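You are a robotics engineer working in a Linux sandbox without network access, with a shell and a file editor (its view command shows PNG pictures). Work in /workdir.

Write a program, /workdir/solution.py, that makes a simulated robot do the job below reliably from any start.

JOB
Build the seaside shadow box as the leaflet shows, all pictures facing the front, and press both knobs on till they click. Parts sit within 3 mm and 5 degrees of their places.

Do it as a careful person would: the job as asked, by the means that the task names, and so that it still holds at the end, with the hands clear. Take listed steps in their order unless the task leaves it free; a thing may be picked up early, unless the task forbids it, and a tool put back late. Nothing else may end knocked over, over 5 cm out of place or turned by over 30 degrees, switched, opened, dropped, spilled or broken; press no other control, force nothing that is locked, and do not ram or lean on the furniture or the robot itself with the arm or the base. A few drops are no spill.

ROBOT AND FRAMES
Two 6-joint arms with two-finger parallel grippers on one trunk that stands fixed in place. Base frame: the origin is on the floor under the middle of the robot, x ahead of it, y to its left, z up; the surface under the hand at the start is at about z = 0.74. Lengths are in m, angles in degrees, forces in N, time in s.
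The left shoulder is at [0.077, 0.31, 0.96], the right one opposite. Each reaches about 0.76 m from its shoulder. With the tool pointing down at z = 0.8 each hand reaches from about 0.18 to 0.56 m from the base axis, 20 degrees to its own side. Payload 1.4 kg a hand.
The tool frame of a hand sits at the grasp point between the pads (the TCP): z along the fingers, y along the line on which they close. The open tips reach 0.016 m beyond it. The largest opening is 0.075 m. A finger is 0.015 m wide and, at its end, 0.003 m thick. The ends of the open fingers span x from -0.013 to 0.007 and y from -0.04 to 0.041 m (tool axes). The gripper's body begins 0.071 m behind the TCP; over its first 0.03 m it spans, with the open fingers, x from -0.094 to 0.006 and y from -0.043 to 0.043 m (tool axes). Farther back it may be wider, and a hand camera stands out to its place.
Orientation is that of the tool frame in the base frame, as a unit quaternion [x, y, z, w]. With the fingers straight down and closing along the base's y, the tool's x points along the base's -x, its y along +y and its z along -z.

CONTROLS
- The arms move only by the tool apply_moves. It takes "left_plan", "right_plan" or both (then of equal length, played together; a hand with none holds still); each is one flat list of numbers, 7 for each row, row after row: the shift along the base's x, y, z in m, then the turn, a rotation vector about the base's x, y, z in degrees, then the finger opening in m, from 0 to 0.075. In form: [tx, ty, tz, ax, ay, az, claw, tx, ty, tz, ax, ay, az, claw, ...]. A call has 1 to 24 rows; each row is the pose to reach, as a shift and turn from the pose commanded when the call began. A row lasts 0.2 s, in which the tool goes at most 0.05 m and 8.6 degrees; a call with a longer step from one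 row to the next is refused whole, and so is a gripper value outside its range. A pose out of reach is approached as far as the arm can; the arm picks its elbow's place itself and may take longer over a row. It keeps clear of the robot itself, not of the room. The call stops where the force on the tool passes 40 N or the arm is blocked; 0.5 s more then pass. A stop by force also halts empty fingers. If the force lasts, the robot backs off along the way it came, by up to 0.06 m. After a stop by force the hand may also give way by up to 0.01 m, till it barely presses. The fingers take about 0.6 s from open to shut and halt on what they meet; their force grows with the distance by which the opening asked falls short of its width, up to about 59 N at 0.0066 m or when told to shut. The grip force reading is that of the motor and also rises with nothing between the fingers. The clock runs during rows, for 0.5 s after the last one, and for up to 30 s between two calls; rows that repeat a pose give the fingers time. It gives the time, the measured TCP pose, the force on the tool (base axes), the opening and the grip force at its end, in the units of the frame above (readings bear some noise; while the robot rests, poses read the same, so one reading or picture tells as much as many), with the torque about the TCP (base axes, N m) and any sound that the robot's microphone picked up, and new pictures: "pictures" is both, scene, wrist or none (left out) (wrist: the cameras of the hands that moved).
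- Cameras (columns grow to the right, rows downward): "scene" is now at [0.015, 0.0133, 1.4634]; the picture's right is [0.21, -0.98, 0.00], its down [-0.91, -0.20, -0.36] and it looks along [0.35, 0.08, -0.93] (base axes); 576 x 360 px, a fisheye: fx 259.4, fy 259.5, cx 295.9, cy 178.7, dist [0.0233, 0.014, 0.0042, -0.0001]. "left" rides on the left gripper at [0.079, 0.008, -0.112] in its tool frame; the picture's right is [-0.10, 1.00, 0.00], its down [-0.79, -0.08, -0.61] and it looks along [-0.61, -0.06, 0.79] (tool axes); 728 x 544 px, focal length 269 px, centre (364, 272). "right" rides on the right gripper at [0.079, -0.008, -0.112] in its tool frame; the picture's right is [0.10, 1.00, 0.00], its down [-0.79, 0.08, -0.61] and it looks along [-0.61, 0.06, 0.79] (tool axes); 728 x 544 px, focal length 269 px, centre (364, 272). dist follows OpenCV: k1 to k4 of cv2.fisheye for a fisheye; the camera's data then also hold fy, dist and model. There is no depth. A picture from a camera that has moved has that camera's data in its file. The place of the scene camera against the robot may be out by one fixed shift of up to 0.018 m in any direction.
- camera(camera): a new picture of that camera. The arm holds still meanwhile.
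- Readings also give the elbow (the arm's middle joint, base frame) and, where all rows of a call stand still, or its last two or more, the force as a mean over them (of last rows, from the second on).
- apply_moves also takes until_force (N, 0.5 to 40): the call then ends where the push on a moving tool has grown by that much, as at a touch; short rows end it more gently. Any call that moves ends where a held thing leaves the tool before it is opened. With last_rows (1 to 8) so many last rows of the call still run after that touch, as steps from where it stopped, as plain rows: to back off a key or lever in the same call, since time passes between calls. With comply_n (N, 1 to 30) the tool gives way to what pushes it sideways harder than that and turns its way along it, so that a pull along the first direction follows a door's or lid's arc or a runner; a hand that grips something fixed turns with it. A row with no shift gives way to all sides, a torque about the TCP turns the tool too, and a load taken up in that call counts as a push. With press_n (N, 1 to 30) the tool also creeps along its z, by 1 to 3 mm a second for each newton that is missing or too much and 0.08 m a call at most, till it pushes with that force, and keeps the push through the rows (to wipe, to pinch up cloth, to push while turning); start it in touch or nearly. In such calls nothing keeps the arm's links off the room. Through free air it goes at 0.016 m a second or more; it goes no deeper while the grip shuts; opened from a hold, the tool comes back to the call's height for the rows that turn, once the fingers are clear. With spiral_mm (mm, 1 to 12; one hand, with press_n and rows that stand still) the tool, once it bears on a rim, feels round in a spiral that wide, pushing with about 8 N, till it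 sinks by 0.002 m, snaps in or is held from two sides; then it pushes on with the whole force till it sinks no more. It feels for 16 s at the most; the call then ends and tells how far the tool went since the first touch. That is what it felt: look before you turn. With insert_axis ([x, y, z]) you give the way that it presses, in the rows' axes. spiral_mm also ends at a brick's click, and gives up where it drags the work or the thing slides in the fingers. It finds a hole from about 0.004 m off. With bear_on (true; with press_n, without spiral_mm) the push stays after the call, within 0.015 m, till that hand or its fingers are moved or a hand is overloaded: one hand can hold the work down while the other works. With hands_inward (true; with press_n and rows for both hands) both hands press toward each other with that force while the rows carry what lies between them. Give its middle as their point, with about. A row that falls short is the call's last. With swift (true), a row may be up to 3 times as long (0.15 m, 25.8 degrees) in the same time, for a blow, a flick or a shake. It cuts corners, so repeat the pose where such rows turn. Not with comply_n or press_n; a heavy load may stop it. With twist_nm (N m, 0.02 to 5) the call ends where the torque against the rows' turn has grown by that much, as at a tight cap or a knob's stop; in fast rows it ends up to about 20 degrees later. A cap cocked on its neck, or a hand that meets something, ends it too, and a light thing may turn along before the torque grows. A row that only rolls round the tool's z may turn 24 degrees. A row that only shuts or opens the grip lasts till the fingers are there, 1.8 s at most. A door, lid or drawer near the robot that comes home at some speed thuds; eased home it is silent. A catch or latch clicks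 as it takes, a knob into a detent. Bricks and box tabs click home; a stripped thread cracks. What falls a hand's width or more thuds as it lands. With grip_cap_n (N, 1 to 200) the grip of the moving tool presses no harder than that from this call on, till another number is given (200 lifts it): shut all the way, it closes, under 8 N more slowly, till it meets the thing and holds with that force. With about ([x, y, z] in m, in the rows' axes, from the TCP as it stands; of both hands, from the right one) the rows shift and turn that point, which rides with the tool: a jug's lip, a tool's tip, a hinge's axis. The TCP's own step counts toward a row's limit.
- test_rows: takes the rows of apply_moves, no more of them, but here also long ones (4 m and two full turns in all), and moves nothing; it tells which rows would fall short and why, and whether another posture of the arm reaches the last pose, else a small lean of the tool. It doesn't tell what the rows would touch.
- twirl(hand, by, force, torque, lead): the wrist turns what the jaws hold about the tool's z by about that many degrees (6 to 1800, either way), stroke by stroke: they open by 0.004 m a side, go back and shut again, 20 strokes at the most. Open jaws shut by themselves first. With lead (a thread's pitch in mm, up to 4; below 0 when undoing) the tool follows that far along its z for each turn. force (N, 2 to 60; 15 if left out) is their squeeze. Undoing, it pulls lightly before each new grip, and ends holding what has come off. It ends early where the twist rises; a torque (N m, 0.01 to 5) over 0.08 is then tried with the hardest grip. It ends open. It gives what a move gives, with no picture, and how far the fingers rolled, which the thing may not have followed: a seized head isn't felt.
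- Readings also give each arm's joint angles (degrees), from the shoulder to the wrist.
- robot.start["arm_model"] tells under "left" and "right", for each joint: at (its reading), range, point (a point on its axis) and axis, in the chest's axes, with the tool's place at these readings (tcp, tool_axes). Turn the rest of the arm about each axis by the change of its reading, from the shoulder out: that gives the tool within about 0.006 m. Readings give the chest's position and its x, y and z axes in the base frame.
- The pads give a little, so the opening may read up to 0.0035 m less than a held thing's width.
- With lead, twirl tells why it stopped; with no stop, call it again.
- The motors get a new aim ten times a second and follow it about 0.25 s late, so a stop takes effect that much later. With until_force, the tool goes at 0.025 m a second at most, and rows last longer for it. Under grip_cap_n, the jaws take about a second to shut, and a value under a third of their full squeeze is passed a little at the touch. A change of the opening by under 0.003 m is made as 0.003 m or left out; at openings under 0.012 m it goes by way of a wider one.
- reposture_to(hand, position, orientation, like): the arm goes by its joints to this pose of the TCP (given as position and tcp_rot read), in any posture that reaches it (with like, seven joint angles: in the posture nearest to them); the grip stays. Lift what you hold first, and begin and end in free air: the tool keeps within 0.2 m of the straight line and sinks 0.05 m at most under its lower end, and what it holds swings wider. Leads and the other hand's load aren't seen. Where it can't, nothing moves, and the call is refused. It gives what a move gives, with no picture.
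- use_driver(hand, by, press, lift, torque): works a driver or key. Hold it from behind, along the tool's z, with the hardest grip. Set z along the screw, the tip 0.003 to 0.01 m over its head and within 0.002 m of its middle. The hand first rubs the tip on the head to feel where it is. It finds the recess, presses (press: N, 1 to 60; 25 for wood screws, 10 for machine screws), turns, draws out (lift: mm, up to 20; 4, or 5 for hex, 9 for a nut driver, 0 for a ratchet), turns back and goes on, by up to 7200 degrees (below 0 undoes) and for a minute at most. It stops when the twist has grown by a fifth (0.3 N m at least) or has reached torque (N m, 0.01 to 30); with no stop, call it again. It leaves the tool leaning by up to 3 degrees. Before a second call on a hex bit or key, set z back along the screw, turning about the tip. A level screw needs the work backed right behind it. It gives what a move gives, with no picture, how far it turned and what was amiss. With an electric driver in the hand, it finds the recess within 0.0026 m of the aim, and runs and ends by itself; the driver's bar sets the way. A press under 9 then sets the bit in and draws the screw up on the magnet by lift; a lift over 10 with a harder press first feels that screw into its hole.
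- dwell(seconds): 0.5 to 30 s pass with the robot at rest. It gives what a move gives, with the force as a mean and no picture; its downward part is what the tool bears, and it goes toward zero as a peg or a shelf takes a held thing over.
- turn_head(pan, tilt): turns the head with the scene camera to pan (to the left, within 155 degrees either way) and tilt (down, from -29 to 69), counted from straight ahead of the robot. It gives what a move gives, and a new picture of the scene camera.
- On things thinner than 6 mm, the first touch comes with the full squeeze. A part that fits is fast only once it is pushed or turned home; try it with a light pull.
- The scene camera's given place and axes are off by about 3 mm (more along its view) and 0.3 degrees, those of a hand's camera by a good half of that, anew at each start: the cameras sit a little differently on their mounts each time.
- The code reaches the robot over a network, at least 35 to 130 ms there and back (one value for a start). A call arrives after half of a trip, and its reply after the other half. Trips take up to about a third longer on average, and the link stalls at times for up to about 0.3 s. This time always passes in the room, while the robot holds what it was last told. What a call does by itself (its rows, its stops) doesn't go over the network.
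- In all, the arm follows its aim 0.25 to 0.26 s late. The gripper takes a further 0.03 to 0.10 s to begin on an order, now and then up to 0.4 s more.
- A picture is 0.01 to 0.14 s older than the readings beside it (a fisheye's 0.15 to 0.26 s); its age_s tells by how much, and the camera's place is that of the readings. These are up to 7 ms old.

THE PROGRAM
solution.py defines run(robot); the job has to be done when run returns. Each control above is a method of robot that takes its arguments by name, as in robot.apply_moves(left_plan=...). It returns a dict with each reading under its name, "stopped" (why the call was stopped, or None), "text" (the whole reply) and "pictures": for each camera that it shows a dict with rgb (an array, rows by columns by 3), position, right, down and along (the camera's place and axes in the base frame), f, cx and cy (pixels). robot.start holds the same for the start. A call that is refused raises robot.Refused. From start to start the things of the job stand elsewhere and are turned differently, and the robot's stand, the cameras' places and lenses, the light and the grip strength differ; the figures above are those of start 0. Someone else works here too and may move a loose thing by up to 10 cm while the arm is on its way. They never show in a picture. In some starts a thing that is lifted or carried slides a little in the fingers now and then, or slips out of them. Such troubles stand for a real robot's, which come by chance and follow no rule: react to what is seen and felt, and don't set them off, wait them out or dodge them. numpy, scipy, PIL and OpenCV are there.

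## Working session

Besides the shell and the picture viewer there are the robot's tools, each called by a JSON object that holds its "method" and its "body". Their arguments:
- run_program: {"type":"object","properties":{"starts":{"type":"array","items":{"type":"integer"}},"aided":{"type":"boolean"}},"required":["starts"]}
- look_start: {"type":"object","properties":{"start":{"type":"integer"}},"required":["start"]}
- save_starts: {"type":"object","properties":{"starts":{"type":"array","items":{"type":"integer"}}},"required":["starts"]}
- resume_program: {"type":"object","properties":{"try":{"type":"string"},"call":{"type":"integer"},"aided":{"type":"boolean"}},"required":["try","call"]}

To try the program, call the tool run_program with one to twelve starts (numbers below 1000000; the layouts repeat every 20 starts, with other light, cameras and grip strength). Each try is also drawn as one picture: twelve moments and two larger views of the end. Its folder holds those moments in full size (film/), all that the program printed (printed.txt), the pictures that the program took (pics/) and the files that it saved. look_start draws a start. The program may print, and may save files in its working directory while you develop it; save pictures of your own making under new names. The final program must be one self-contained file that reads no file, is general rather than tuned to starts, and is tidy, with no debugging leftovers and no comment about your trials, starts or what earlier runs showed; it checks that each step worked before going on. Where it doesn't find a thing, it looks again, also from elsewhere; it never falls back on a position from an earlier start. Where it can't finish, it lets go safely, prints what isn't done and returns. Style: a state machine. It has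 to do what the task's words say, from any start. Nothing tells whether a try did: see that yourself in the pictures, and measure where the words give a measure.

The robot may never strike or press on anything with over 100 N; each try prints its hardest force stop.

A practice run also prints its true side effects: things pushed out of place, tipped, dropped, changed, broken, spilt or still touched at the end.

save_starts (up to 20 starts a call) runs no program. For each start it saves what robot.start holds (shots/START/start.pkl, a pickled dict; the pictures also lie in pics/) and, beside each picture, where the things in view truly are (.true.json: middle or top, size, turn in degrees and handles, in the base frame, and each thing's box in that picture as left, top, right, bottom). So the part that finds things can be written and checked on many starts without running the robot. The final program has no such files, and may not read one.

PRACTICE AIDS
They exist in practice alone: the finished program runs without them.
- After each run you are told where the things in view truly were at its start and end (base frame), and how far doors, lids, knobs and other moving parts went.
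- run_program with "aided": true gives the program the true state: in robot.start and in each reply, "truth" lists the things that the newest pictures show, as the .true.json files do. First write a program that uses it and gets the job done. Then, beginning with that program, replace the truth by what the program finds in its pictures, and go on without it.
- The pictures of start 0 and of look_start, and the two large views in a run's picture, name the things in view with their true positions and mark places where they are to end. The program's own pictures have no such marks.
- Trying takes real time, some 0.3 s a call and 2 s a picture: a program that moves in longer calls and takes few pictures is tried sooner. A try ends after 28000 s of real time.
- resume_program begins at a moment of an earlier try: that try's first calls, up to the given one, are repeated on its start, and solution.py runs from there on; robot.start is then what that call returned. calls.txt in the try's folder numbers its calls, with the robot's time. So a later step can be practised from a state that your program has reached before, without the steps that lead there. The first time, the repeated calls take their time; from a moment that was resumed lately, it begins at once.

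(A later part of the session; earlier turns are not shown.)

```bash
cd /workdir && awk '/STATE pick pane/{f=1} f' runs/024_start17/log.txt | head -110 | cut -c1-190
```

```text
 423 1266 STATE pick pane x0 lean-15 yaw-0
 425 1273   reach right (0.480 -0.371 0.869) (-0.5 -0.2 -1.1)(-0.1 0.0 -0.1) q (-8 40 75 71 76 -107) off (-0.0 0.1 -0.0 -1.1 -0.5 3.7) w28.2
 426 1274   look#112R panel board  500:0.93:0.84 d3.2 (1.4 -2.4 -0.1)(-0.3 -0.4 -0.1) err(6 -5 -1) y-0.3 t0/0 BAD:sky 21:0.00
 426 1274   settle 0 (-1.8 2.3 -1.9)(0.1 0.4 -0.1) -> (-1.8 2.3 -1.9)(0.1 0.4 -0.1)
 427 1277   glide (0.6 -0.0 -1.3)(0.2 -0.0 -0.2) w28.2 F(-1.2 0.0 0.5) T(0.02 0.03 -0.02)
 428 1278   look#113R panel board  500:0.93:0.88 d1.6 (0.5 0.3 -0.1)(-0.0 -0.1 0.0) err(6 -5 -1) y-0.3 t0/0 
 430 1280   settle 2 (-0.3 0.3 -3.8)(0.3 0.1 -0.1) -> (-0.2 0.6 0.5)(0.1 0.0 0.1)
 431 1283   jaws 3.4 (0.4 0.5 0.4)(-0.0 0.2 0.0) F(1.7 -0.7 1.1) T(0.04 -0.02 0.04)
 432 1287   glide (-0.0 -1.0 4.1)(-0.3 -0.0 -0.0) w3.4 F(-1.0 -0.6 -3.1) T(-0.02 0.00 0.01)
 432 1287 STATE carry pane 
 432 1287   reach right (0.302 -0.040 0.966) NO WAY
 435 1304   reach left (0.186 0.480 0.990) (1.8 -1.3 -1.7)(-0.0 0.5 0.1) q (-56 -2 104 78 90 -1) off (-0.0 0.3 -0.1 -0.1 0.3 0.3) w27.9
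 437 1315   reach right (0.302 -0.040 0.966) (0.6 -1.9 0.2)(-0.4 -0.1 -0.3) q (48 16 89 62 87 -16) off (-0.0 0.0 0.1 -1.2 -0.7 3.6) w3.1
 438 1317   look#114R box  500:0.90:0.91 d2.9 (-2.5 -2.1 1.1)(-0.5 0.4 0.1) err(4 -4 0) y0.4 t0/0 
 440 1326   reach left (0.202 0.080 0.918) (0.2 0.6 -2.4)(0.3 0.0 0.0) q (45 -21 140 40 86 82) off (-0.0 0.3 -0.1 -0.1 0.3 0.3) w27.9
 441 1328   look#115L box  500:0.97:0.96 d3.2 (5.2 -1.1 -0.3)(-0.3 -0.6 -0.5) err(4 -4 0) y0.4 t0/0 
 441 1328     spot pane 500:0.42 d9.6 (-1.7 0.2 7.4)(0.3 0.9 -0.0) err(4 -5 13) y0.6 t1/1 => (0.1 -0.7 135.6)(0.5 0.4 0.2)
 441 1328 STATE insert pane in hand (-2.9 0.0 -7.9)(0.3 -1.0 -0.0) eyes 2
 442 1331   settle 1 (-0.0 -0.9 -9.6)(0.5 0.4 -0.2) -> (-0.1 -1.3 1.9)(-0.2 -0.0 -0.3)
 443 1334   glide (0.6 0.3 -0.9)(-0.0 -0.3 0.2) w3.1 F(0.1 -0.5 1.5) T(-0.05 0.00 0.05)
 443 1334   settle 0 (1.0 0.2 -1.9)(-0.0 -0.3 0.2) -> (1.0 0.2 -1.9)(-0.0 -0.3 0.2)
 444 1335   look#116L box  500:0.91:0.88 d0.2 (0.0 0.0 -0.0)(-0.0 -0.0 0.0) err(4 -4 0) y0.4 t0/0 
 444 1336     spot pane 500:0.38 d1.5 (0.0 0.0 0.0)(0.0 0.0 0.0) err(4 -6 12) y0.3 t0/0 => (1.0 0.3 97.9)(-0.0 -0.3 -0.2)
 445 1338   look#117R box  500:0.87:0.90 d1.5 (0.5 0.5 -0.3)(-0.1 -0.0 -0.2) err(4 -4 0) y0.4 t0/0 
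 445 1338     spot pane 0:0.00 d1.3 (0.0 0.0 0.0)(0.0 0.0 0.0) err(4 -5 12) y0.4 t0/0 => (0.2 0.0 97.8)(0.1 -0.3 -0.0)
 447 1341   settle 2 (0.1 -0.1 -2.8)(0.1 -0.3 0.0) -> (0.6 -0.2 -0.5)(0.1 -0.5 -0.1)
 448 1343    down (0.4 -0.4 87.7)(0.1 -0.3 0.1) F(0.2 0.6 -1.0) T(-0.01 0.03 -0.03)
 449 1353    push (2, 0.6) (1.9 0.1 81.9)(-0.1 -0.6 0.2) F(-1.2 -1.3 -0.7) T(0.08 -0.05 -0.03)
 450 1355    down (1.0 -0.2 68.3)(-0.1 0.3 -0.2) F(2.2 1.4 0.0) T(0.00 0.06 0.01)
 451 1357    down (1.3 -0.3 53.0)(-0.3 -1.0 -0.1) F(-0.8 0.9 0.2) T(-0.03 0.01 -0.02)
 452 1359    down (0.3 -0.4 38.7)(-0.1 0.1 -0.0) F(0.4 1.6 -0.5) T(-0.03 0.02 -0.01)
 453 1361    down (1.2 -0.9 25.4)(-0.4 -0.9 0.2) F(-0.7 -0.1 1.0) T(-0.04 0.02 -0.05)
 454 1363    down (0.6 -0.6 13.4)(-0.1 0.3 -0.0) F(1.0 2.7 2.9) T(-0.16 0.12 0.06)
 455 1365    down (0.6 -0.9 13.0)(-0.2 0.3 0.2) F(-1.6 -1.6 3.8) T(-0.21 0.11 -0.04)
 456 1368    push (3, 0.0) (0.9 -1.1 12.5)(-0.2 -0.2 0.1) F(-1.2 -0.5 3.2) T(0.10 -0.10 -0.03)
 457 1377    push (5, 1.0) (1.0 -1.3 12.3)(-0.2 -0.2 0.1) F(-0.8 -0.7 5.7) T(0.07 -0.01 -0.03)
 458 1387    push (8, 1.5) (1.3 -1.2 12.1)(-0.2 -0.2 0.1) F(-0.5 -0.5 8.2) T(0.09 -0.03 -0.01)
 459 1397    push (11, 1.5) (1.5 -1.3 11.9)(-0.2 -0.2 0.1) F(-0.5 0.1 11.5) T(0.08 -0.05 0.02)
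 460 1401    relax (0.3 -1.0 12.9)(-0.2 0.0 0.1) F(-1.1 0.2 -0.8) T(0.04 -0.06 -0.02)
 460 1401   lowered (0, 0) h12.9
 461 1402   look#118L box  500:0.90:0.83 d1.0 (-0.3 0.2 -0.0)(0.0 -0.0 0.1) err(4 -4 0) y0.5 t0/0 BAD:wave 144:0.30
 461 1403     spot pane 500:0.39 d2.1 (0.0 0.0 0.0)(0.0 0.0 0.0) err(3 -4 12) y0.5 t0/0 => (0.5 -1.2 12.9)(-0.3 0.0 -0.0)
 462 1405   look#119R box  500:0.86:0.87 d2.3 (-0.3 -1.1 0.5)(-0.2 0.0 -0.0) err(4 -4 0) y0.5 t0/0 
 462 1405     spot pane 0:0.00 d3.8 (0.0 0.0 0.0)(0.0 0.0 0.0) err(4 -4 12) y0.5 t0/0 => (0.5 0.1 12.6)(-0.1 -0.0 0.0)
 463 1407    down (0.7 -0.2 11.8)(-0.1 -0.0 0.0) F(-1.8 -1.8 2.8) T(-0.03 0.01 -0.01)
 464 1411    push (3, 0.0) (1.1 -0.5 11.8)(-0.3 -0.2 0.1) F(-0.6 -0.2 3.9) T(0.13 -0.12 -0.02)
 465 1418    push (5, 1.0) (1.4 -0.9 11.8)(-0.1 -0.3 0.1) F(-0.7 -0.5 6.2) T(-0.01 -0.01 0.02)
 466 1426    push (8, 1.5) (1.4 -1.1 11.5)(-0.2 -0.2 0.1) F(-0.3 -0.4 8.8) T(0.12 -0.06 0.04)
 467 1435    push (11, 1.5) (1.8 -1.0 11.3)(-0.2 -0.3 0.1) F(-0.1 -0.2 12.1) T(0.03 -0.02 0.02)
 468 1438    relax (0.4 -0.5 12.7)(-0.2 -0.1 0.0) F(-1.7 -0.1 0.0) T(0.05 -0.06 0.00)
 468 1438   lowered (0, 0) h12.7
 469 1440   look#120L box  500:0.89:0.83 d1.0 (-0.1 0.1 -0.0)(0.0 -0.0 0.1) err(4 -4 0) y0.5 t0/0 BAD:wave 151:0.26
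 469 1440     spot pane 500:0.32 d2.3 (0.0 0.0 0.0)(0.0 0.0 0.0) err(4 -4 13) y0.5 t0/0 => (0.5 -0.6 12.7)(-0.2 -0.1 -0.0)
 470 1442   look#121R box  500:0.85:0.87 d0.9 (0.2 0.0 0.1)(-0.0 -0.0 -0.1) err(4 -4 0) y0.5 t0/0 BAD:lighthouse 500:0.39
 470 1442     spot pane 0:0.00 d5.2 (0.0 0.0 0.0)(0.0 0.0 0.0) err(4 -4 13) y0.5 t0/0 => (0.1 0.1 12.6)(-0.2 -0.0 0.0)
 471 1445    down (0.4 -0.4 12.1)(-0.2 -0.1 0.1) F(-0.8 -1.0 5.0) T(-0.09 0.04 0.01)
 472 1448    push (3, 0.0) (0.8 -0.9 12.2)(-0.1 -0.1 0.1) F(1.5 1.7 5.6) T(-0.15 0.12 0.02)
 473 1456    push (5, 1.0) (1.0 -0.9 11.9)(-0.1 -0.3 0.1) F(-0.2 -0.0 5.2) T(0.01 0.00 0.03)
 474 1465    push (8, 1.5) (1.1 -1.3 11.6)(-0.2 -0.2 0.2) F(-0.9 -0.8 8.4) T(0.08 -0.01 0.00)
 475 1474    push (11, 1.5) (1.7 -0.9 11.4)(-0.2 -0.3 0.1) F(0.6 0.6 12.4) T(0.11 -0.04 0.06)
 476 1478    relax (0.3 -0.7 12.5)(-0.2 -0.1 0.1) F(-0.2 -1.2 1.0) T(0.10 -0.08 -0.01)
 476 1478   lowered (0, 1.2) h12.5
 477 1479   look#122L box  500:0.89:0.83 d1.0 (-0.1 0.1 -0.0)(0.0 0.0 0.0) err(4 -4 0) y0.5 t0/0 BAD:wave 146:0.28,pier 93:0.40
 477 1479     spot pane 500:0.36 d2.8 (0.0 0.0 0.0)(0.0 0.0 0.0) err(4 -4 12) y0.6 t0/0 => (0.3 -0.8 12.5)(-0.2 -0.1 0.0)
 478 1481   look#123R box  500:0.83:0.87 d0.9 (-0.0 -0.3 0.0)(-0.0 0.0 -0.0) err(4 -4 0) y0.5 t0/0 
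 478 1481     spot pane 0:0.00 d6.4 (0.0 0.0 0.0)(0.0 0.0 0.0) err(4 -4 13) y0.5 t0/0 => (-0.0 0.0 12.7)(-0.2 -0.0 0.0)
 479 1483    down (0.3 -0.3 12.0)(-0.2 -0.1 0.1) F(-0.7 -1.0 4.4) T(-0.02 0.05 0.02)
 480 1486    push (3, 0.0) (0.8 -0.2 12.0)(-0.1 -0.1 0.1) F(0.1 0.6 4.6) T(-0.05 0.03 0.04)
 481 1495    push (5, 1.0) (1.2 -0.6 11.9)(-0.1 -0.3 0.0) F(0.2 0.4 5.9) T(0.02 0.01 0.00)
 482 1504    push (8, 1.5) (1.4 -0.6 11.7)(-0.2 -0.2 0.1) F(-0.7 -0.0 9.2) T(0.07 -0.03 -0.04)
 483 1512    push (11, 1.5) (1.8 -0.8 11.4)(-0.1 -0.4 0.1) F(-0.1 0.1 11.9) T(0.08 -0.01 0.03)
 484 1515    relax (0.2 -0.4 12.5)(-0.2 -0.1 0.1) F(-0.6 0.0 0.1) T(0.08 -0.08 0.01)
 484 1515   lowered (0, -1.2) h12.5
 485 1516   look#124L box  500:0.89:0.83 d1.0 (-0.0 0.1 -0.0)(0.0 -0.0 0.0) err(4 -4 0) y0.5 t0/0 BAD:wave 150:0.28,pier 94:0.40
 485 1516     spot pane 500:0.62 d3.1 (-3.1 -9.8 -0.6)(-9.2 2.7 2.4) err(1 -2 11) y2.7 t10/0 => (-2.9 -10.4 12.0)(-9.4 2.7 2.5)
 486 1518   look#125R box  500:0.84:0.88 d0.8 (-0.2 -0.3 -0.2)(-0.1 0.0 -0.0) err(4 -4 0) y0.5 t0/0 
 486 1518     spot pane 0:0.00 d1.3 (0.0 0.0 0.0)(0.0 0.0 0.0) err(2 -1 11) y2.6 t10/0 => (-3.4 -9.8 11.8)(-9.4 2.7 2.4)
 487 1527   glide (1.0 -0.6 0.3)(-0.1 0.2 -0.1) w3.1 F(-0.1 -0.1 -1.8) T(0.00 -0.01 0.02)
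 490 1533   settle 3 (-2.3 -10.6 -4.9)(-9.6 2.6 -2.5) -> (-2.3 -9.3 -4.1)(-1.5 1.2 -0.9)
 491 1534   look#126L box  500:0.95:0.94 d0.2 (0.0 0.0 0.0)(-0.0 -0.0 0.0) err(4 -4 0) y0.5 t0/0 
 491 1534     spot pane 500:0.30 d2.2 (0.0 0.0 0.0)(0.0 0.0 0.0) err(3 -3 11) y2.4 t2/7 => (-2.6 -9.0 100.1)(-1.4 1.2 0.9)
 492 1536   look#127R box  500:0.84:0.91 d2.2 (1.3 3.0 0.7)(0.1 -0.0 -0.3) err(4 -4 0) y0.5 t0/0 
 492 1536     spot pane 0:0.00 d1.3 (0.0 0.0 0.0)(0.0 0.0 0.0) err(2 -1 11) y2.6 t2/7 => (-3.8 -11.5 100.1)(-1.6 1.2 1.1)
 498 1547   settle 6 (-5.4 -11.9 -5.0)(-1.6 1.2 -1.1) -> (-6.1 -6.0 -1.4)(-1.4 0.6 -0.3)
 499 1549    down (-4.8 -4.9 92.2)(-1.1 1.2 0.1) F(-0.4 3.2 3.4) T(0.37 0.12 0.19)
 500 1558    push (2, 0.6) (-4.4 -4.9 91.1)(-1.0 1.2 0.1) F(-0.3 2.7 4.0) T(0.33 0.09 0.11)
 501 1567    push (2, 1.3) (-4.3 -4.7 90.6)(-1.0 1.2 0.1) F(0.2 3.0 3.9) T(0.37 0.09 0.12)
 502 1577    push (3, 2.0) (-3.8 -4.3 89.9)(-1.0 1.0 0.0) F(-1.0 1.4 3.8) T(0.30 0.07 0.14)
 504 1588    push (4, 2.4) (-2.9 -4.3 89.2)(-1.1 0.8 -0.1) F(-1.5 0.8 3.8) T(0.38 0.14 0.11)
 505 1595    push (2, 0.6) (-3.7 -4.1 89.2)(-1.1 1.0 -0.1) F(0.6 3.1 5.0) T(0.40 0.22 0.10)
 506 1604    push (2, 1.3) (-3.5 -3.8 89.1)(-1.0 1.0 -0.1) F(0.1 2.6 4.5) T(0.36 0.19 0.08)
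 507 1614    push (3, 2.0) (-3.2 -3.8 88.5)(-1.1 0.9 -0.2) F(-1.2 0.8 4.7) T(0.38 0.17 0.13)
 509 1626    push (4, 2.4) (-2.8 -3.6 87.9)(-1.1 0.8 -0.3) F(-1.4 0.6 4.9) T(0.38 0.20 0.10)
 510 1628    relax (-3.9 -3.5 88.7)(-1.2 1.1 -0.4) F(-0.4 1.1 1.8) T(0.34 0.21 0.10)
 510 1628   lowered (2, 0) h88.7
 511 1629   look#128L box  500:0.96:0.93 d1.0 (0.3 4.9 0.0)(-0.0 0.0 -2.3) err(4 -3 0) y0.1 t0/0 
 511 1629     spot pane 500:0.36 d2.7 (0.0 0.0 0.0)(0.0 0.0 0.0) err(2 -1 11) y2.1 t2/7 => (-1.5 -8.5 88.6)(-1.3 1.1 2.0)
 512 1631   look#129R box  500:0.83:0.91 d1.5 (-0.1 0.8 0.2)(-0.0 0.0 -0.1) err(4 -3 0) y0.0 t0/0 
 512 1631     spot pane 0:0.00 d3.6 (0.0 0.0 0.0)(0.0 0.0 0.0) err(2 -1 10) y2.1 t1/7 => (-2.0 -8.7 88.6)(-1.2 1.0 2.1)
 513 1634   glide (5.4 1.4 7.7)(-0.2 -1.2 0.4) w3.4 F(-1.9 -0.1 -3.1) T(0.32 0.16 0.08)
 516 1640   settle 3 (5.2 -7.6 5.4)(-1.4 -0.2 -1.7) -> (5.5 -6.1 3.9)(-1.4 -1.1 -0.2)
 517 1642   look#130L box  500:0.08:0.34/500:0.93:0.72 d0.2 (12.5 2.6 3.2)(0.4 -2.0 -1.6) err(8 7 -3) y2.0 t0/2 BAD:panel board 500:0.38,top frame 500:0.13
 518 1646   wait
 519 1648   look#131L box  500:0.22:0.42/500:0.91:0.71 d0.3 (12.7 2.8 0.1)(0.1 -0.0 -1.9) err(9 9 0) y2.0 t0/0 BAD:cutout board 500:0.26,panel board 500:0.11,top frame 500:0.38
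 519 1648     spot pane 500:0.13 d2.9 (0.0 0.0 0.0)(0.0 0.0 0.0) err(3 2 10) y2.2 t2/8 => (5.4 -6.1 92.1)(-1.5 -1.0 0.2)
 520 1652   look#132R box  500:0.11:0.21/500:0.85:0.82 d1.0 (12.0 3.0 0.4)(-0.0 0.2 -1.9) err(9 9 0) y2.0 t0/0 BAD:cutout board 500:0.08
 520 1652     spot pane 0:0.00 d3.6 (0.0 0.0 0.0)(0.0 0.0 0.0) err(5 11 10) y4.1 t2/8 => (-2.6 -9.0 92.4)(-1.3 -1.6 2.0)
 522 1658   settle 2 (-2.4 -9.3 3.7)(-1.3 -1.6 -2.0) -> (1.8 -1.8 2.3)(-0.7 0.1 0.9)
 523 1659   look#133L box  500:0.15:0.13/500:0.89:0.57 d0.2 (3.9 7.8 1.8)(0.1 1.2 -3.1) err(6 17 -1) y5.0 t0/1 BAD:cutout board 500:0.00,panel board 500:0.06,top frame 500:0.08
 524 1663   wait
```

```bash
cd /workdir && python3 dev/lk.py 024_start17 115,116 100,0,700,400 && sed -n 100,117p src/40_parts.py
```

```text
115 [np.float64(1.924347841282017), {'count': 500, 'share': 0.41635313630104065, 'seen': True, 'clear': False, 'missing': False}]
116 [np.float64(1.795380227292318), {'count': 500, 'share': 0.37710580229759216, 'seen': False, 'clear': False, 'missing': True}]

def sky_mesh():
    return plate([(rectangle(-76, 76, 0, 90), (125, 180, 230))],
                 [(rectangle(-76, 76, 0, 30.5), (50, 115, 170)), (disc(15, 73, 9), (245, 210, 70))], BEECH, BEECH)


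def pane_mesh():
    """Only the border that is printed on both faces is drawn; through the glass it looks dark."""
    border = [rectangle(-76, -66, 0, 90), rectangle(66, 76, 0, 90), rectangle(-66, 66, 83.2, 90),
              rectangle(-66, 66, 0, 4.6)]
    border += [[(66 * s, z), (62.8 * s, z), (66 * s, z + rise)] for s in (-1, 1) for z, rise in ((4.6, 3.2), (83.2, -3.2))]
    mesh = Mesh().fill([(-76, -2, 0), (76, 2, 90)])
    for outline, side in itertools.product(border, (-1, 1)):
        corners = [(x, 2 * side, z) for x, z in outline]
        mesh.face(corners, (215, 210, 208), (0, side, 0)).face(corners, (105, 110, 110), (0, -side, 0))
    return mesh
```

View /workdir/v/a.png

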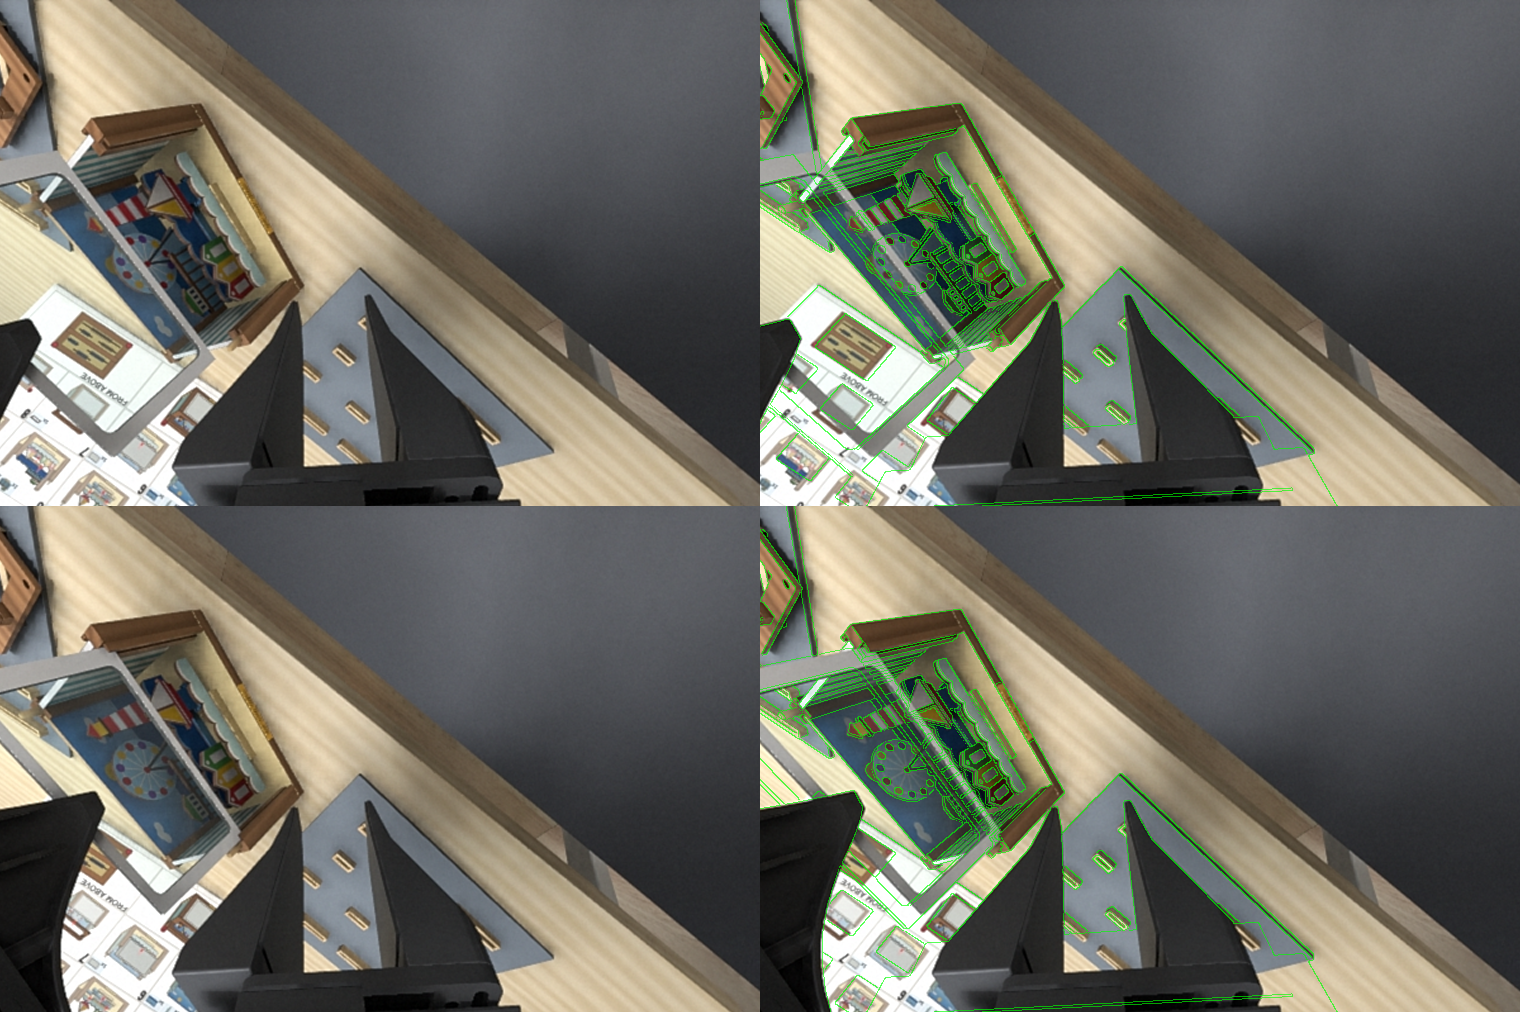

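```bash
cd /workdir && ls runs | tr '\n' ' '; echo; for p in pane sky; do echo == $p; grep -h -B1 "spot $p" runs/02[0-4]_start*/log.txt | grep -v "^--" | paste - - | awk '{ for(i=1;i<=NF;i++) if ($i=="spot") s=i; if (index($3,"L")) { printf "%s ", $(s+2) } } END {print ""}' | fold -w 200; done; cat src/30_track.py
```

```text
002_start1 003_start0 004_start7 005_start2 006_start10 007_start0 008_start0 008_start1 008_start2 008_start3 008_start4 008_start5 008_start6 008_start7 008_start8 008_start9 009_start0 009_start1 009_start2 009_start3 010_start0 010_start2 011_start0 011_start2 012_start0 012_start1 012_start2 012_start3 013_start0 013_start1 013_start2 013_start3 013_start4 013_start5 013_start6 013_start7 014_start0 015_start7 016_start0 016_start3 017_start0 018_start1 018_start2 018_start4 018_start6 019_start6 020_start6 021_start15 021_start4 021_start6 021_start9 022_start10 022_start4 022_start8 022_start9 023_start9 024_start11 024_start12 024_start13 024_start14 024_start16 024_start17 024_start18 024_start9 
== pane
500:0.85 500:0.88 500:0.94 500:1.00 500:0.68 500:0.74 500:0.74 500:0.76 500:0.51 500:0.42 500:0.50 500:0.50 500:0.83 500:0.85 500:0.76 500:0.86 500:0.88 500:0.80 500:0.78 500:0.56 500:0.71 500:0.70 50
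0:0.86 500:0.82 500:0.74 500:0.85 500:0.66 500:0.52 500:0.86 500:0.85 500:0.55 500:0.70 500:0.32 500:0.35 500:0.72 500:0.87 500:0.89 500:0.96 500:0.42 500:0.38 500:0.39 500:0.32 500:0.36 500:0.62 500:
0.30 500:0.36 500:0.13 500:0.17 500:0.17 500:0.20 500:0.52 500:0.35 500:0.40 500:0.45 477:0.61 500:0.56 500:0.60 478:0.82 500:0.78 500:0.81 500:0.93 500:0.97 500:0.78 500:0.81 500:0.97 500:0.84 500:0.
96 500:0.96 500:0.79 493:0.99 500:0.94 500:0.97 500:0.90 500:0.85 500:0.90 500:0.95 500:0.83 500:0.96 500:0.72 500:0.63 500:0.84 500:0.78 
== sky
500:0.93 500:0.84 410:0.89 500:0.96 500:0.98 500:0.78 255:0.92 500:0.85 500:0.97 500:1.00 446:0.99 500:1.00 500:0.95 500:0.78 280:0.81 482:0.86 500:0.97 500:0.98 369:0.97 480:0.99 500:0.97 500:0.98 27
4:1.00 377:1.00 500:0.96 500:0.99 353:1.00 383:0.99 500:0.99 500:0.99 307:0.98 414:1.00 500:0.96 500:0.91 423:0.78 500:0.92 500:1.00 500:0.98 337:1.00 428:1.00 500:0.82 500:0.75 423:0.70 500:0.75 276:
0.74 500:0.30 500:0.37 500:0.22 500:0.97 500:1.00 438:0.99 500:0.95 
# ---------------------------------------------------------------------------
# Comparing a rendered view with a real picture
# ---------------------------------------------------------------------------
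CHANNELS = np.array([[0.33, 0.45, 0.22], [1.5, -1.5, 0.0], [-0.6, -0.6, 1.2]], np.float32)


def features(rgb, blur=0.7):
    """Log brightness and two log colour ratios: steps in them hardly depend on the light."""
    return cv2.transform(np.log(cv2.GaussianBlur(rgb.astype(np.float32), (0, 0), blur) + 14), CHANNELS)


def gradients(image):
    return (cv2.Sobel(image, cv2.CV_32F, 1, 0, scale=0.125), cv2.Sobel(image, cv2.CV_32F, 0, 1, scale=0.125))


def sample(image, x, y):
    return cv2.remap(image, x.astype(np.float32), y.astype(np.float32), cv2.INTER_LINEAR,
                     borderMode=cv2.BORDER_REPLICATE)


class Picture:
    """A pinhole picture, with its features at full, half and quarter size."""

    def __init__(self, rgb, lens):
        self.rgb, self.lens, self.levels = rgb, lens, {}

    def level(self, shrink):
        if shrink not in self.levels:
            lens = self.lens.scaled(1 / shrink)
            whole = self.rgb[:lens.height * shrink, :lens.width * shrink]
            small = cv2.resize(whole, (lens.width, lens.height), interpolation=cv2.INTER_AREA)
            self.levels[shrink] = lens, features(small)
        return self.levels[shrink]


def camera_pose(shot):
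    axes = np.array([shot["right"], shot["down"], shot["along"]]).T
    return pose(shot["position"], Rotation.from_matrix(axes).as_matrix())


def hand_picture(shot):
    height, width = shot["rgb"].shape[:2]
    return Picture(shot["rgb"], Lens(shot["f"], shot["cx"] - 0.5, shot["cy"] - 0.5, width, height))


def overhead_picture(shot):
    """The fisheye's picture as a pinhole camera in its place would take it, looking straight down; and that pose."""
    lens = Lens(320, 340, 400, 680, 380)
    overhead = pose(shot["position"], np.array([[0, -1, 0], [-1, 0, 0], [0, 0, -1.0]]))
    pixels = np.mgrid[:lens.height, :lens.width][::-1].reshape(2, -1).T
    rays = lens.rays(pixels) @ (inverse(camera_pose(shot)) @ overhead)[:3, :3].T
    radius = np.hypot(rays[:, 0], rays[:, 1]) + 1e-9
    angle = np.arctan2(radius, rays[:, 2])
    scale = angle * np.polyval([*shot["dist"][::-1], 1], angle ** 2) / radius
    x, y = (shot[centre] - 0.5 + shot[focal] * rays[:, k] * scale
            for k, (centre, focal) in enumerate((("cx", "f"), ("cy", "fy"))))
    maps = (values.reshape(lens.height, lens.width).astype(np.float32) for values in (x, y))
    return Picture(cv2.remap(shot["rgb"], *maps, cv2.INTER_CUBIC, borderMode=cv2.BORDER_REPLICATE), lens), overhead


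def window_round(items, camera, lens, margin):
    """The part of the picture in which the items lie, or None."""
    points = np.vstack([apply(inverse(camera) @ T, mesh.packed().corners) for mesh, T in items])
    if points[:, 2].max() < 0.02:
        return None
    pixels = lens.project(points)
    x0, y0 = np.maximum(pixels.min(0) - margin, 0).astype(int)
    x1, y1 = np.minimum(pixels.max(0) + margin, (lens.width, lens.height)).astype(int)
    return (x0, y0, x1, y1) if min(x1 - x0, y1 - y0) > 8 else None


class Edges:
    """Points on the edges of a rendered view, and how well the picture matches them when shifted.

    targets are the items whose edges count, others only stand in front or behind, and
    nothing near the screens (the hand's own fingers) is used.
    """
    STEP = 0.5

    def __init__(self, picture, camera, targets, others=(), screens=(), shrink=1, reach=4, most=500):
        lens, real = picture.level(shrink)
        self.count = 0
        window = window_round(targets, camera, lens, 8)
        if window is None:
            return
        crop = lens.cropped(*window)
        colour, owner, nearness = render([*targets, *others, *screens], camera, crop, 2 if shrink < 4 else 3)
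        drawn = features(colour)
        gx, gy = gradients(drawn)
        xx, xy, yy = (np.einsum("ijk,ijk->ij", a, b) for a, b in ((gx, gx), (gx, gy), (gy, gy)))
        strength = np.sqrt(xx + yy)
        usable = strength > 0.045
        if screens:
            hidden = (owner >= len(targets) + len(others)).astype(np.uint8)
            usable &= cv2.dilate(hidden, disc_kernel(max(2, 4 // shrink))) == 0
        usable[:4] = usable[-4:] = usable[:, :4] = usable[:, -4:] = False
        v, u = np.nonzero(usable)
        if not len(u):
            return
        angle = 0.5 * np.arctan2(2 * xy[v, u], xx[v, u] - yy[v, u])
        normal = np.c_[np.cos(angle), np.sin(angle)]
        across = np.rint(normal).astype(int)
        ridge = ((strength[v, u] >= strength[v + across[:, 1], u + across[:, 0]])
                 & (strength[v, u] > strength[v - across[:, 1], u - across[:, 0]]))
        u, v, normal = u[ridge], v[ridge], normal[ridge]
        around = np.array([(0, 0), (1, 0), (-1, 0), (0, 1), (0, -1), (1, 1), (1, -1), (-1, 1), (-1, -1)])
        us, vs = u[:, None] + around[:, 0], v[:, None] + around[:, 1]
        pick = np.arange(len(u)), nearness[vs, us].argmax(1)
        item, near = owner[vs, us][pick], nearness[vs, us][pick]
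        chosen = []
        for number in range(len(targets)):
            own = np.flatnonzero(item == number)
            chosen.append(own[np.random.default_rng(0).permutation(len(own))[:most]])
        chosen = np.concatenate(chosen)
        self.count = len(chosen)
        if not self.count:
            return
        self.item, self.normal = item[chosen], normal[chosen]
        local = np.c_[u, v][chosen].astype(float)
        self.pixel = local + window[:2]
        self.point = crop.rays(local) / near[chosen, None]
        self.focal = lens.f
        self.shifts = np.arange(-reach, reach + 0.01, self.STEP)
        self._match(drawn, local, real, reach)

    def _slopes(self, image, pixels, half):
        """The change of the features across each edge, smoothed along it."""
        steps = np.arange(-half - self.STEP, half + self.STEP + 0.01, self.STEP)
        nx, ny = self.normal[:, :1], self.normal[:, 1:]
        values = sum(sample(image, pixels[:, :1] + nx * steps - ny * side, pixels[:, 1:] + ny * steps + nx * side)
                     for side in (-1.2, 0, 1.2)) / 3
        return (values[:, 2:] - values[:, :-2]) / (2 * self.STEP)

    def _match(self, drawn, local, real, reach, half=3.0):
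        """Scores each shift. Where the colours agree the brightness may step the wrong way, as it does in shadows."""
        taper = np.exp(-0.5 * (np.arange(-half, half + 0.01, self.STEP) / 2.0) ** 2).astype(np.float32)
        wanted, seen = self._slopes(drawn, local, half), self._slopes(real, self.pixel, half + reach)
        windows = np.lib.stride_tricks.sliding_window_view(seen, len(taper), 1)
        products = np.einsum("nsct,ntc->cns", windows, wanted * taper[:, None])
        light, colour = products[0], products[1] + products[2]
        product = colour + np.maximum(light, np.minimum(-0.7 * light, 2 * colour))
        energy = np.lib.stride_tricks.sliding_window_view((seen ** 2).sum(2), len(taper), 1) @ taper
        self.contrast = np.sqrt((wanted ** 2).sum(2) @ taper)
        floor = (0.22 * self.contrast[:, None]) ** 2 + 0.035 ** 2
        self.score = product / (self.contrast[:, None] * np.sqrt(energy + floor))

    def peaks(self, expected, spread):
        """For each point, the best match near the expected shift: its shift and its score."""
        rows = np.arange(self.count)
        inner = self.score[:, 1:-1]
        summit = (inner >= self.score[:, :-2]) & (inner > self.score[:, 2:])
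        merit = np.where(summit, inner - 0.15 * ((self.shifts[1:-1] - expected[:, None]) / spread) ** 2, -1e9)
        best = merit.argmax(1) + 1
        before, at, after = (self.score[rows, best + k] for k in (-1, 0, 1))
        fraction = np.clip(0.5 * (after - before) / np.maximum(2 * at - before - after, 1e-6), -1, 1)
        return self.shifts[best] + fraction * self.STEP, np.where(summit.any(1), at, 0)

    def solve(self, maps, blurs, prior, start, trusted):
        """The step that best lays the edges on the picture, given a prior (information, mean 0).

        For each target, maps holds its step in the camera's frame for a unit of each unknown,
        blurs the spread of that step which no picture removes, and trusted whether to use it.
        start is the step that the rendering already contains. Gives the whole step, the
        information that the picture adds, and each point's agreement from 0 to 1.
        """
        slopes = pixel_slopes(self.point, self.normal, self.focal)
        members = [np.flatnonzero(self.item == number) for number in range(len(maps))]
        step, expected = np.zeros(len(start)), np.zeros(self.count)
        spread = max(self.shifts[-1] * 0.6, 1.0)
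        for _ in range(9):
            found, score = self.peaks(expected, spread)
            agreement = np.clip((score - 0.3) / 0.4, 0, 1) / (1 + ((found - expected) / (0.8 * spread)) ** 2) ** 2
            weighted = slopes * (0.8 * agreement * np.minimum(self.contrast / 0.3, 1))[:, None]
            information, pull = np.zeros(prior.shape), -prior @ start
            for own, moves, blur, used in zip(members, maps, blurs, trusted):
                if used and len(own):
                    sharp = weighted[own].T @ slopes[own]
                    softened = moves.T @ np.linalg.inv(np.eye(6) + sharp @ blur)
                    information += softened @ sharp @ moves
                    pull += softened @ (weighted[own].T @ found[own])
            step = np.linalg.solve(information + prior, pull)
            expected = (slopes * (maps @ step)[self.item]).sum(1)
            spread = max(spread * 0.7, 0.9)
        return start + step, information, np.clip((score - 0.3) / 0.3, 0, 1) * (np.abs(found - expected) < 1.2)


def pixel_slopes(points, directions, focal):
    """How far points move along directions in the picture, in pixels, for a step in the camera's frame."""
    x, y, z = np.atleast_2d(points).T
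    nx, ny = np.asarray(directions, float).T
    by_shift = focal * np.c_[nx / z, ny / z, -(nx * x + ny * y) / z ** 2]
    return np.c_[by_shift, np.cross(points, by_shift)]


def disc_kernel(radius):
    return cv2.getStructuringElement(cv2.MORPH_ELLIPSE, (2 * radius + 1, 2 * radius + 1))


def direction_field(image):
    """Gradients scaled to about unit length wherever there is an edge."""
    field = np.dstack(gradients(image))
    return field / np.sqrt((field ** 2).sum(2, keepdims=True) + 0.06 ** 2)
```

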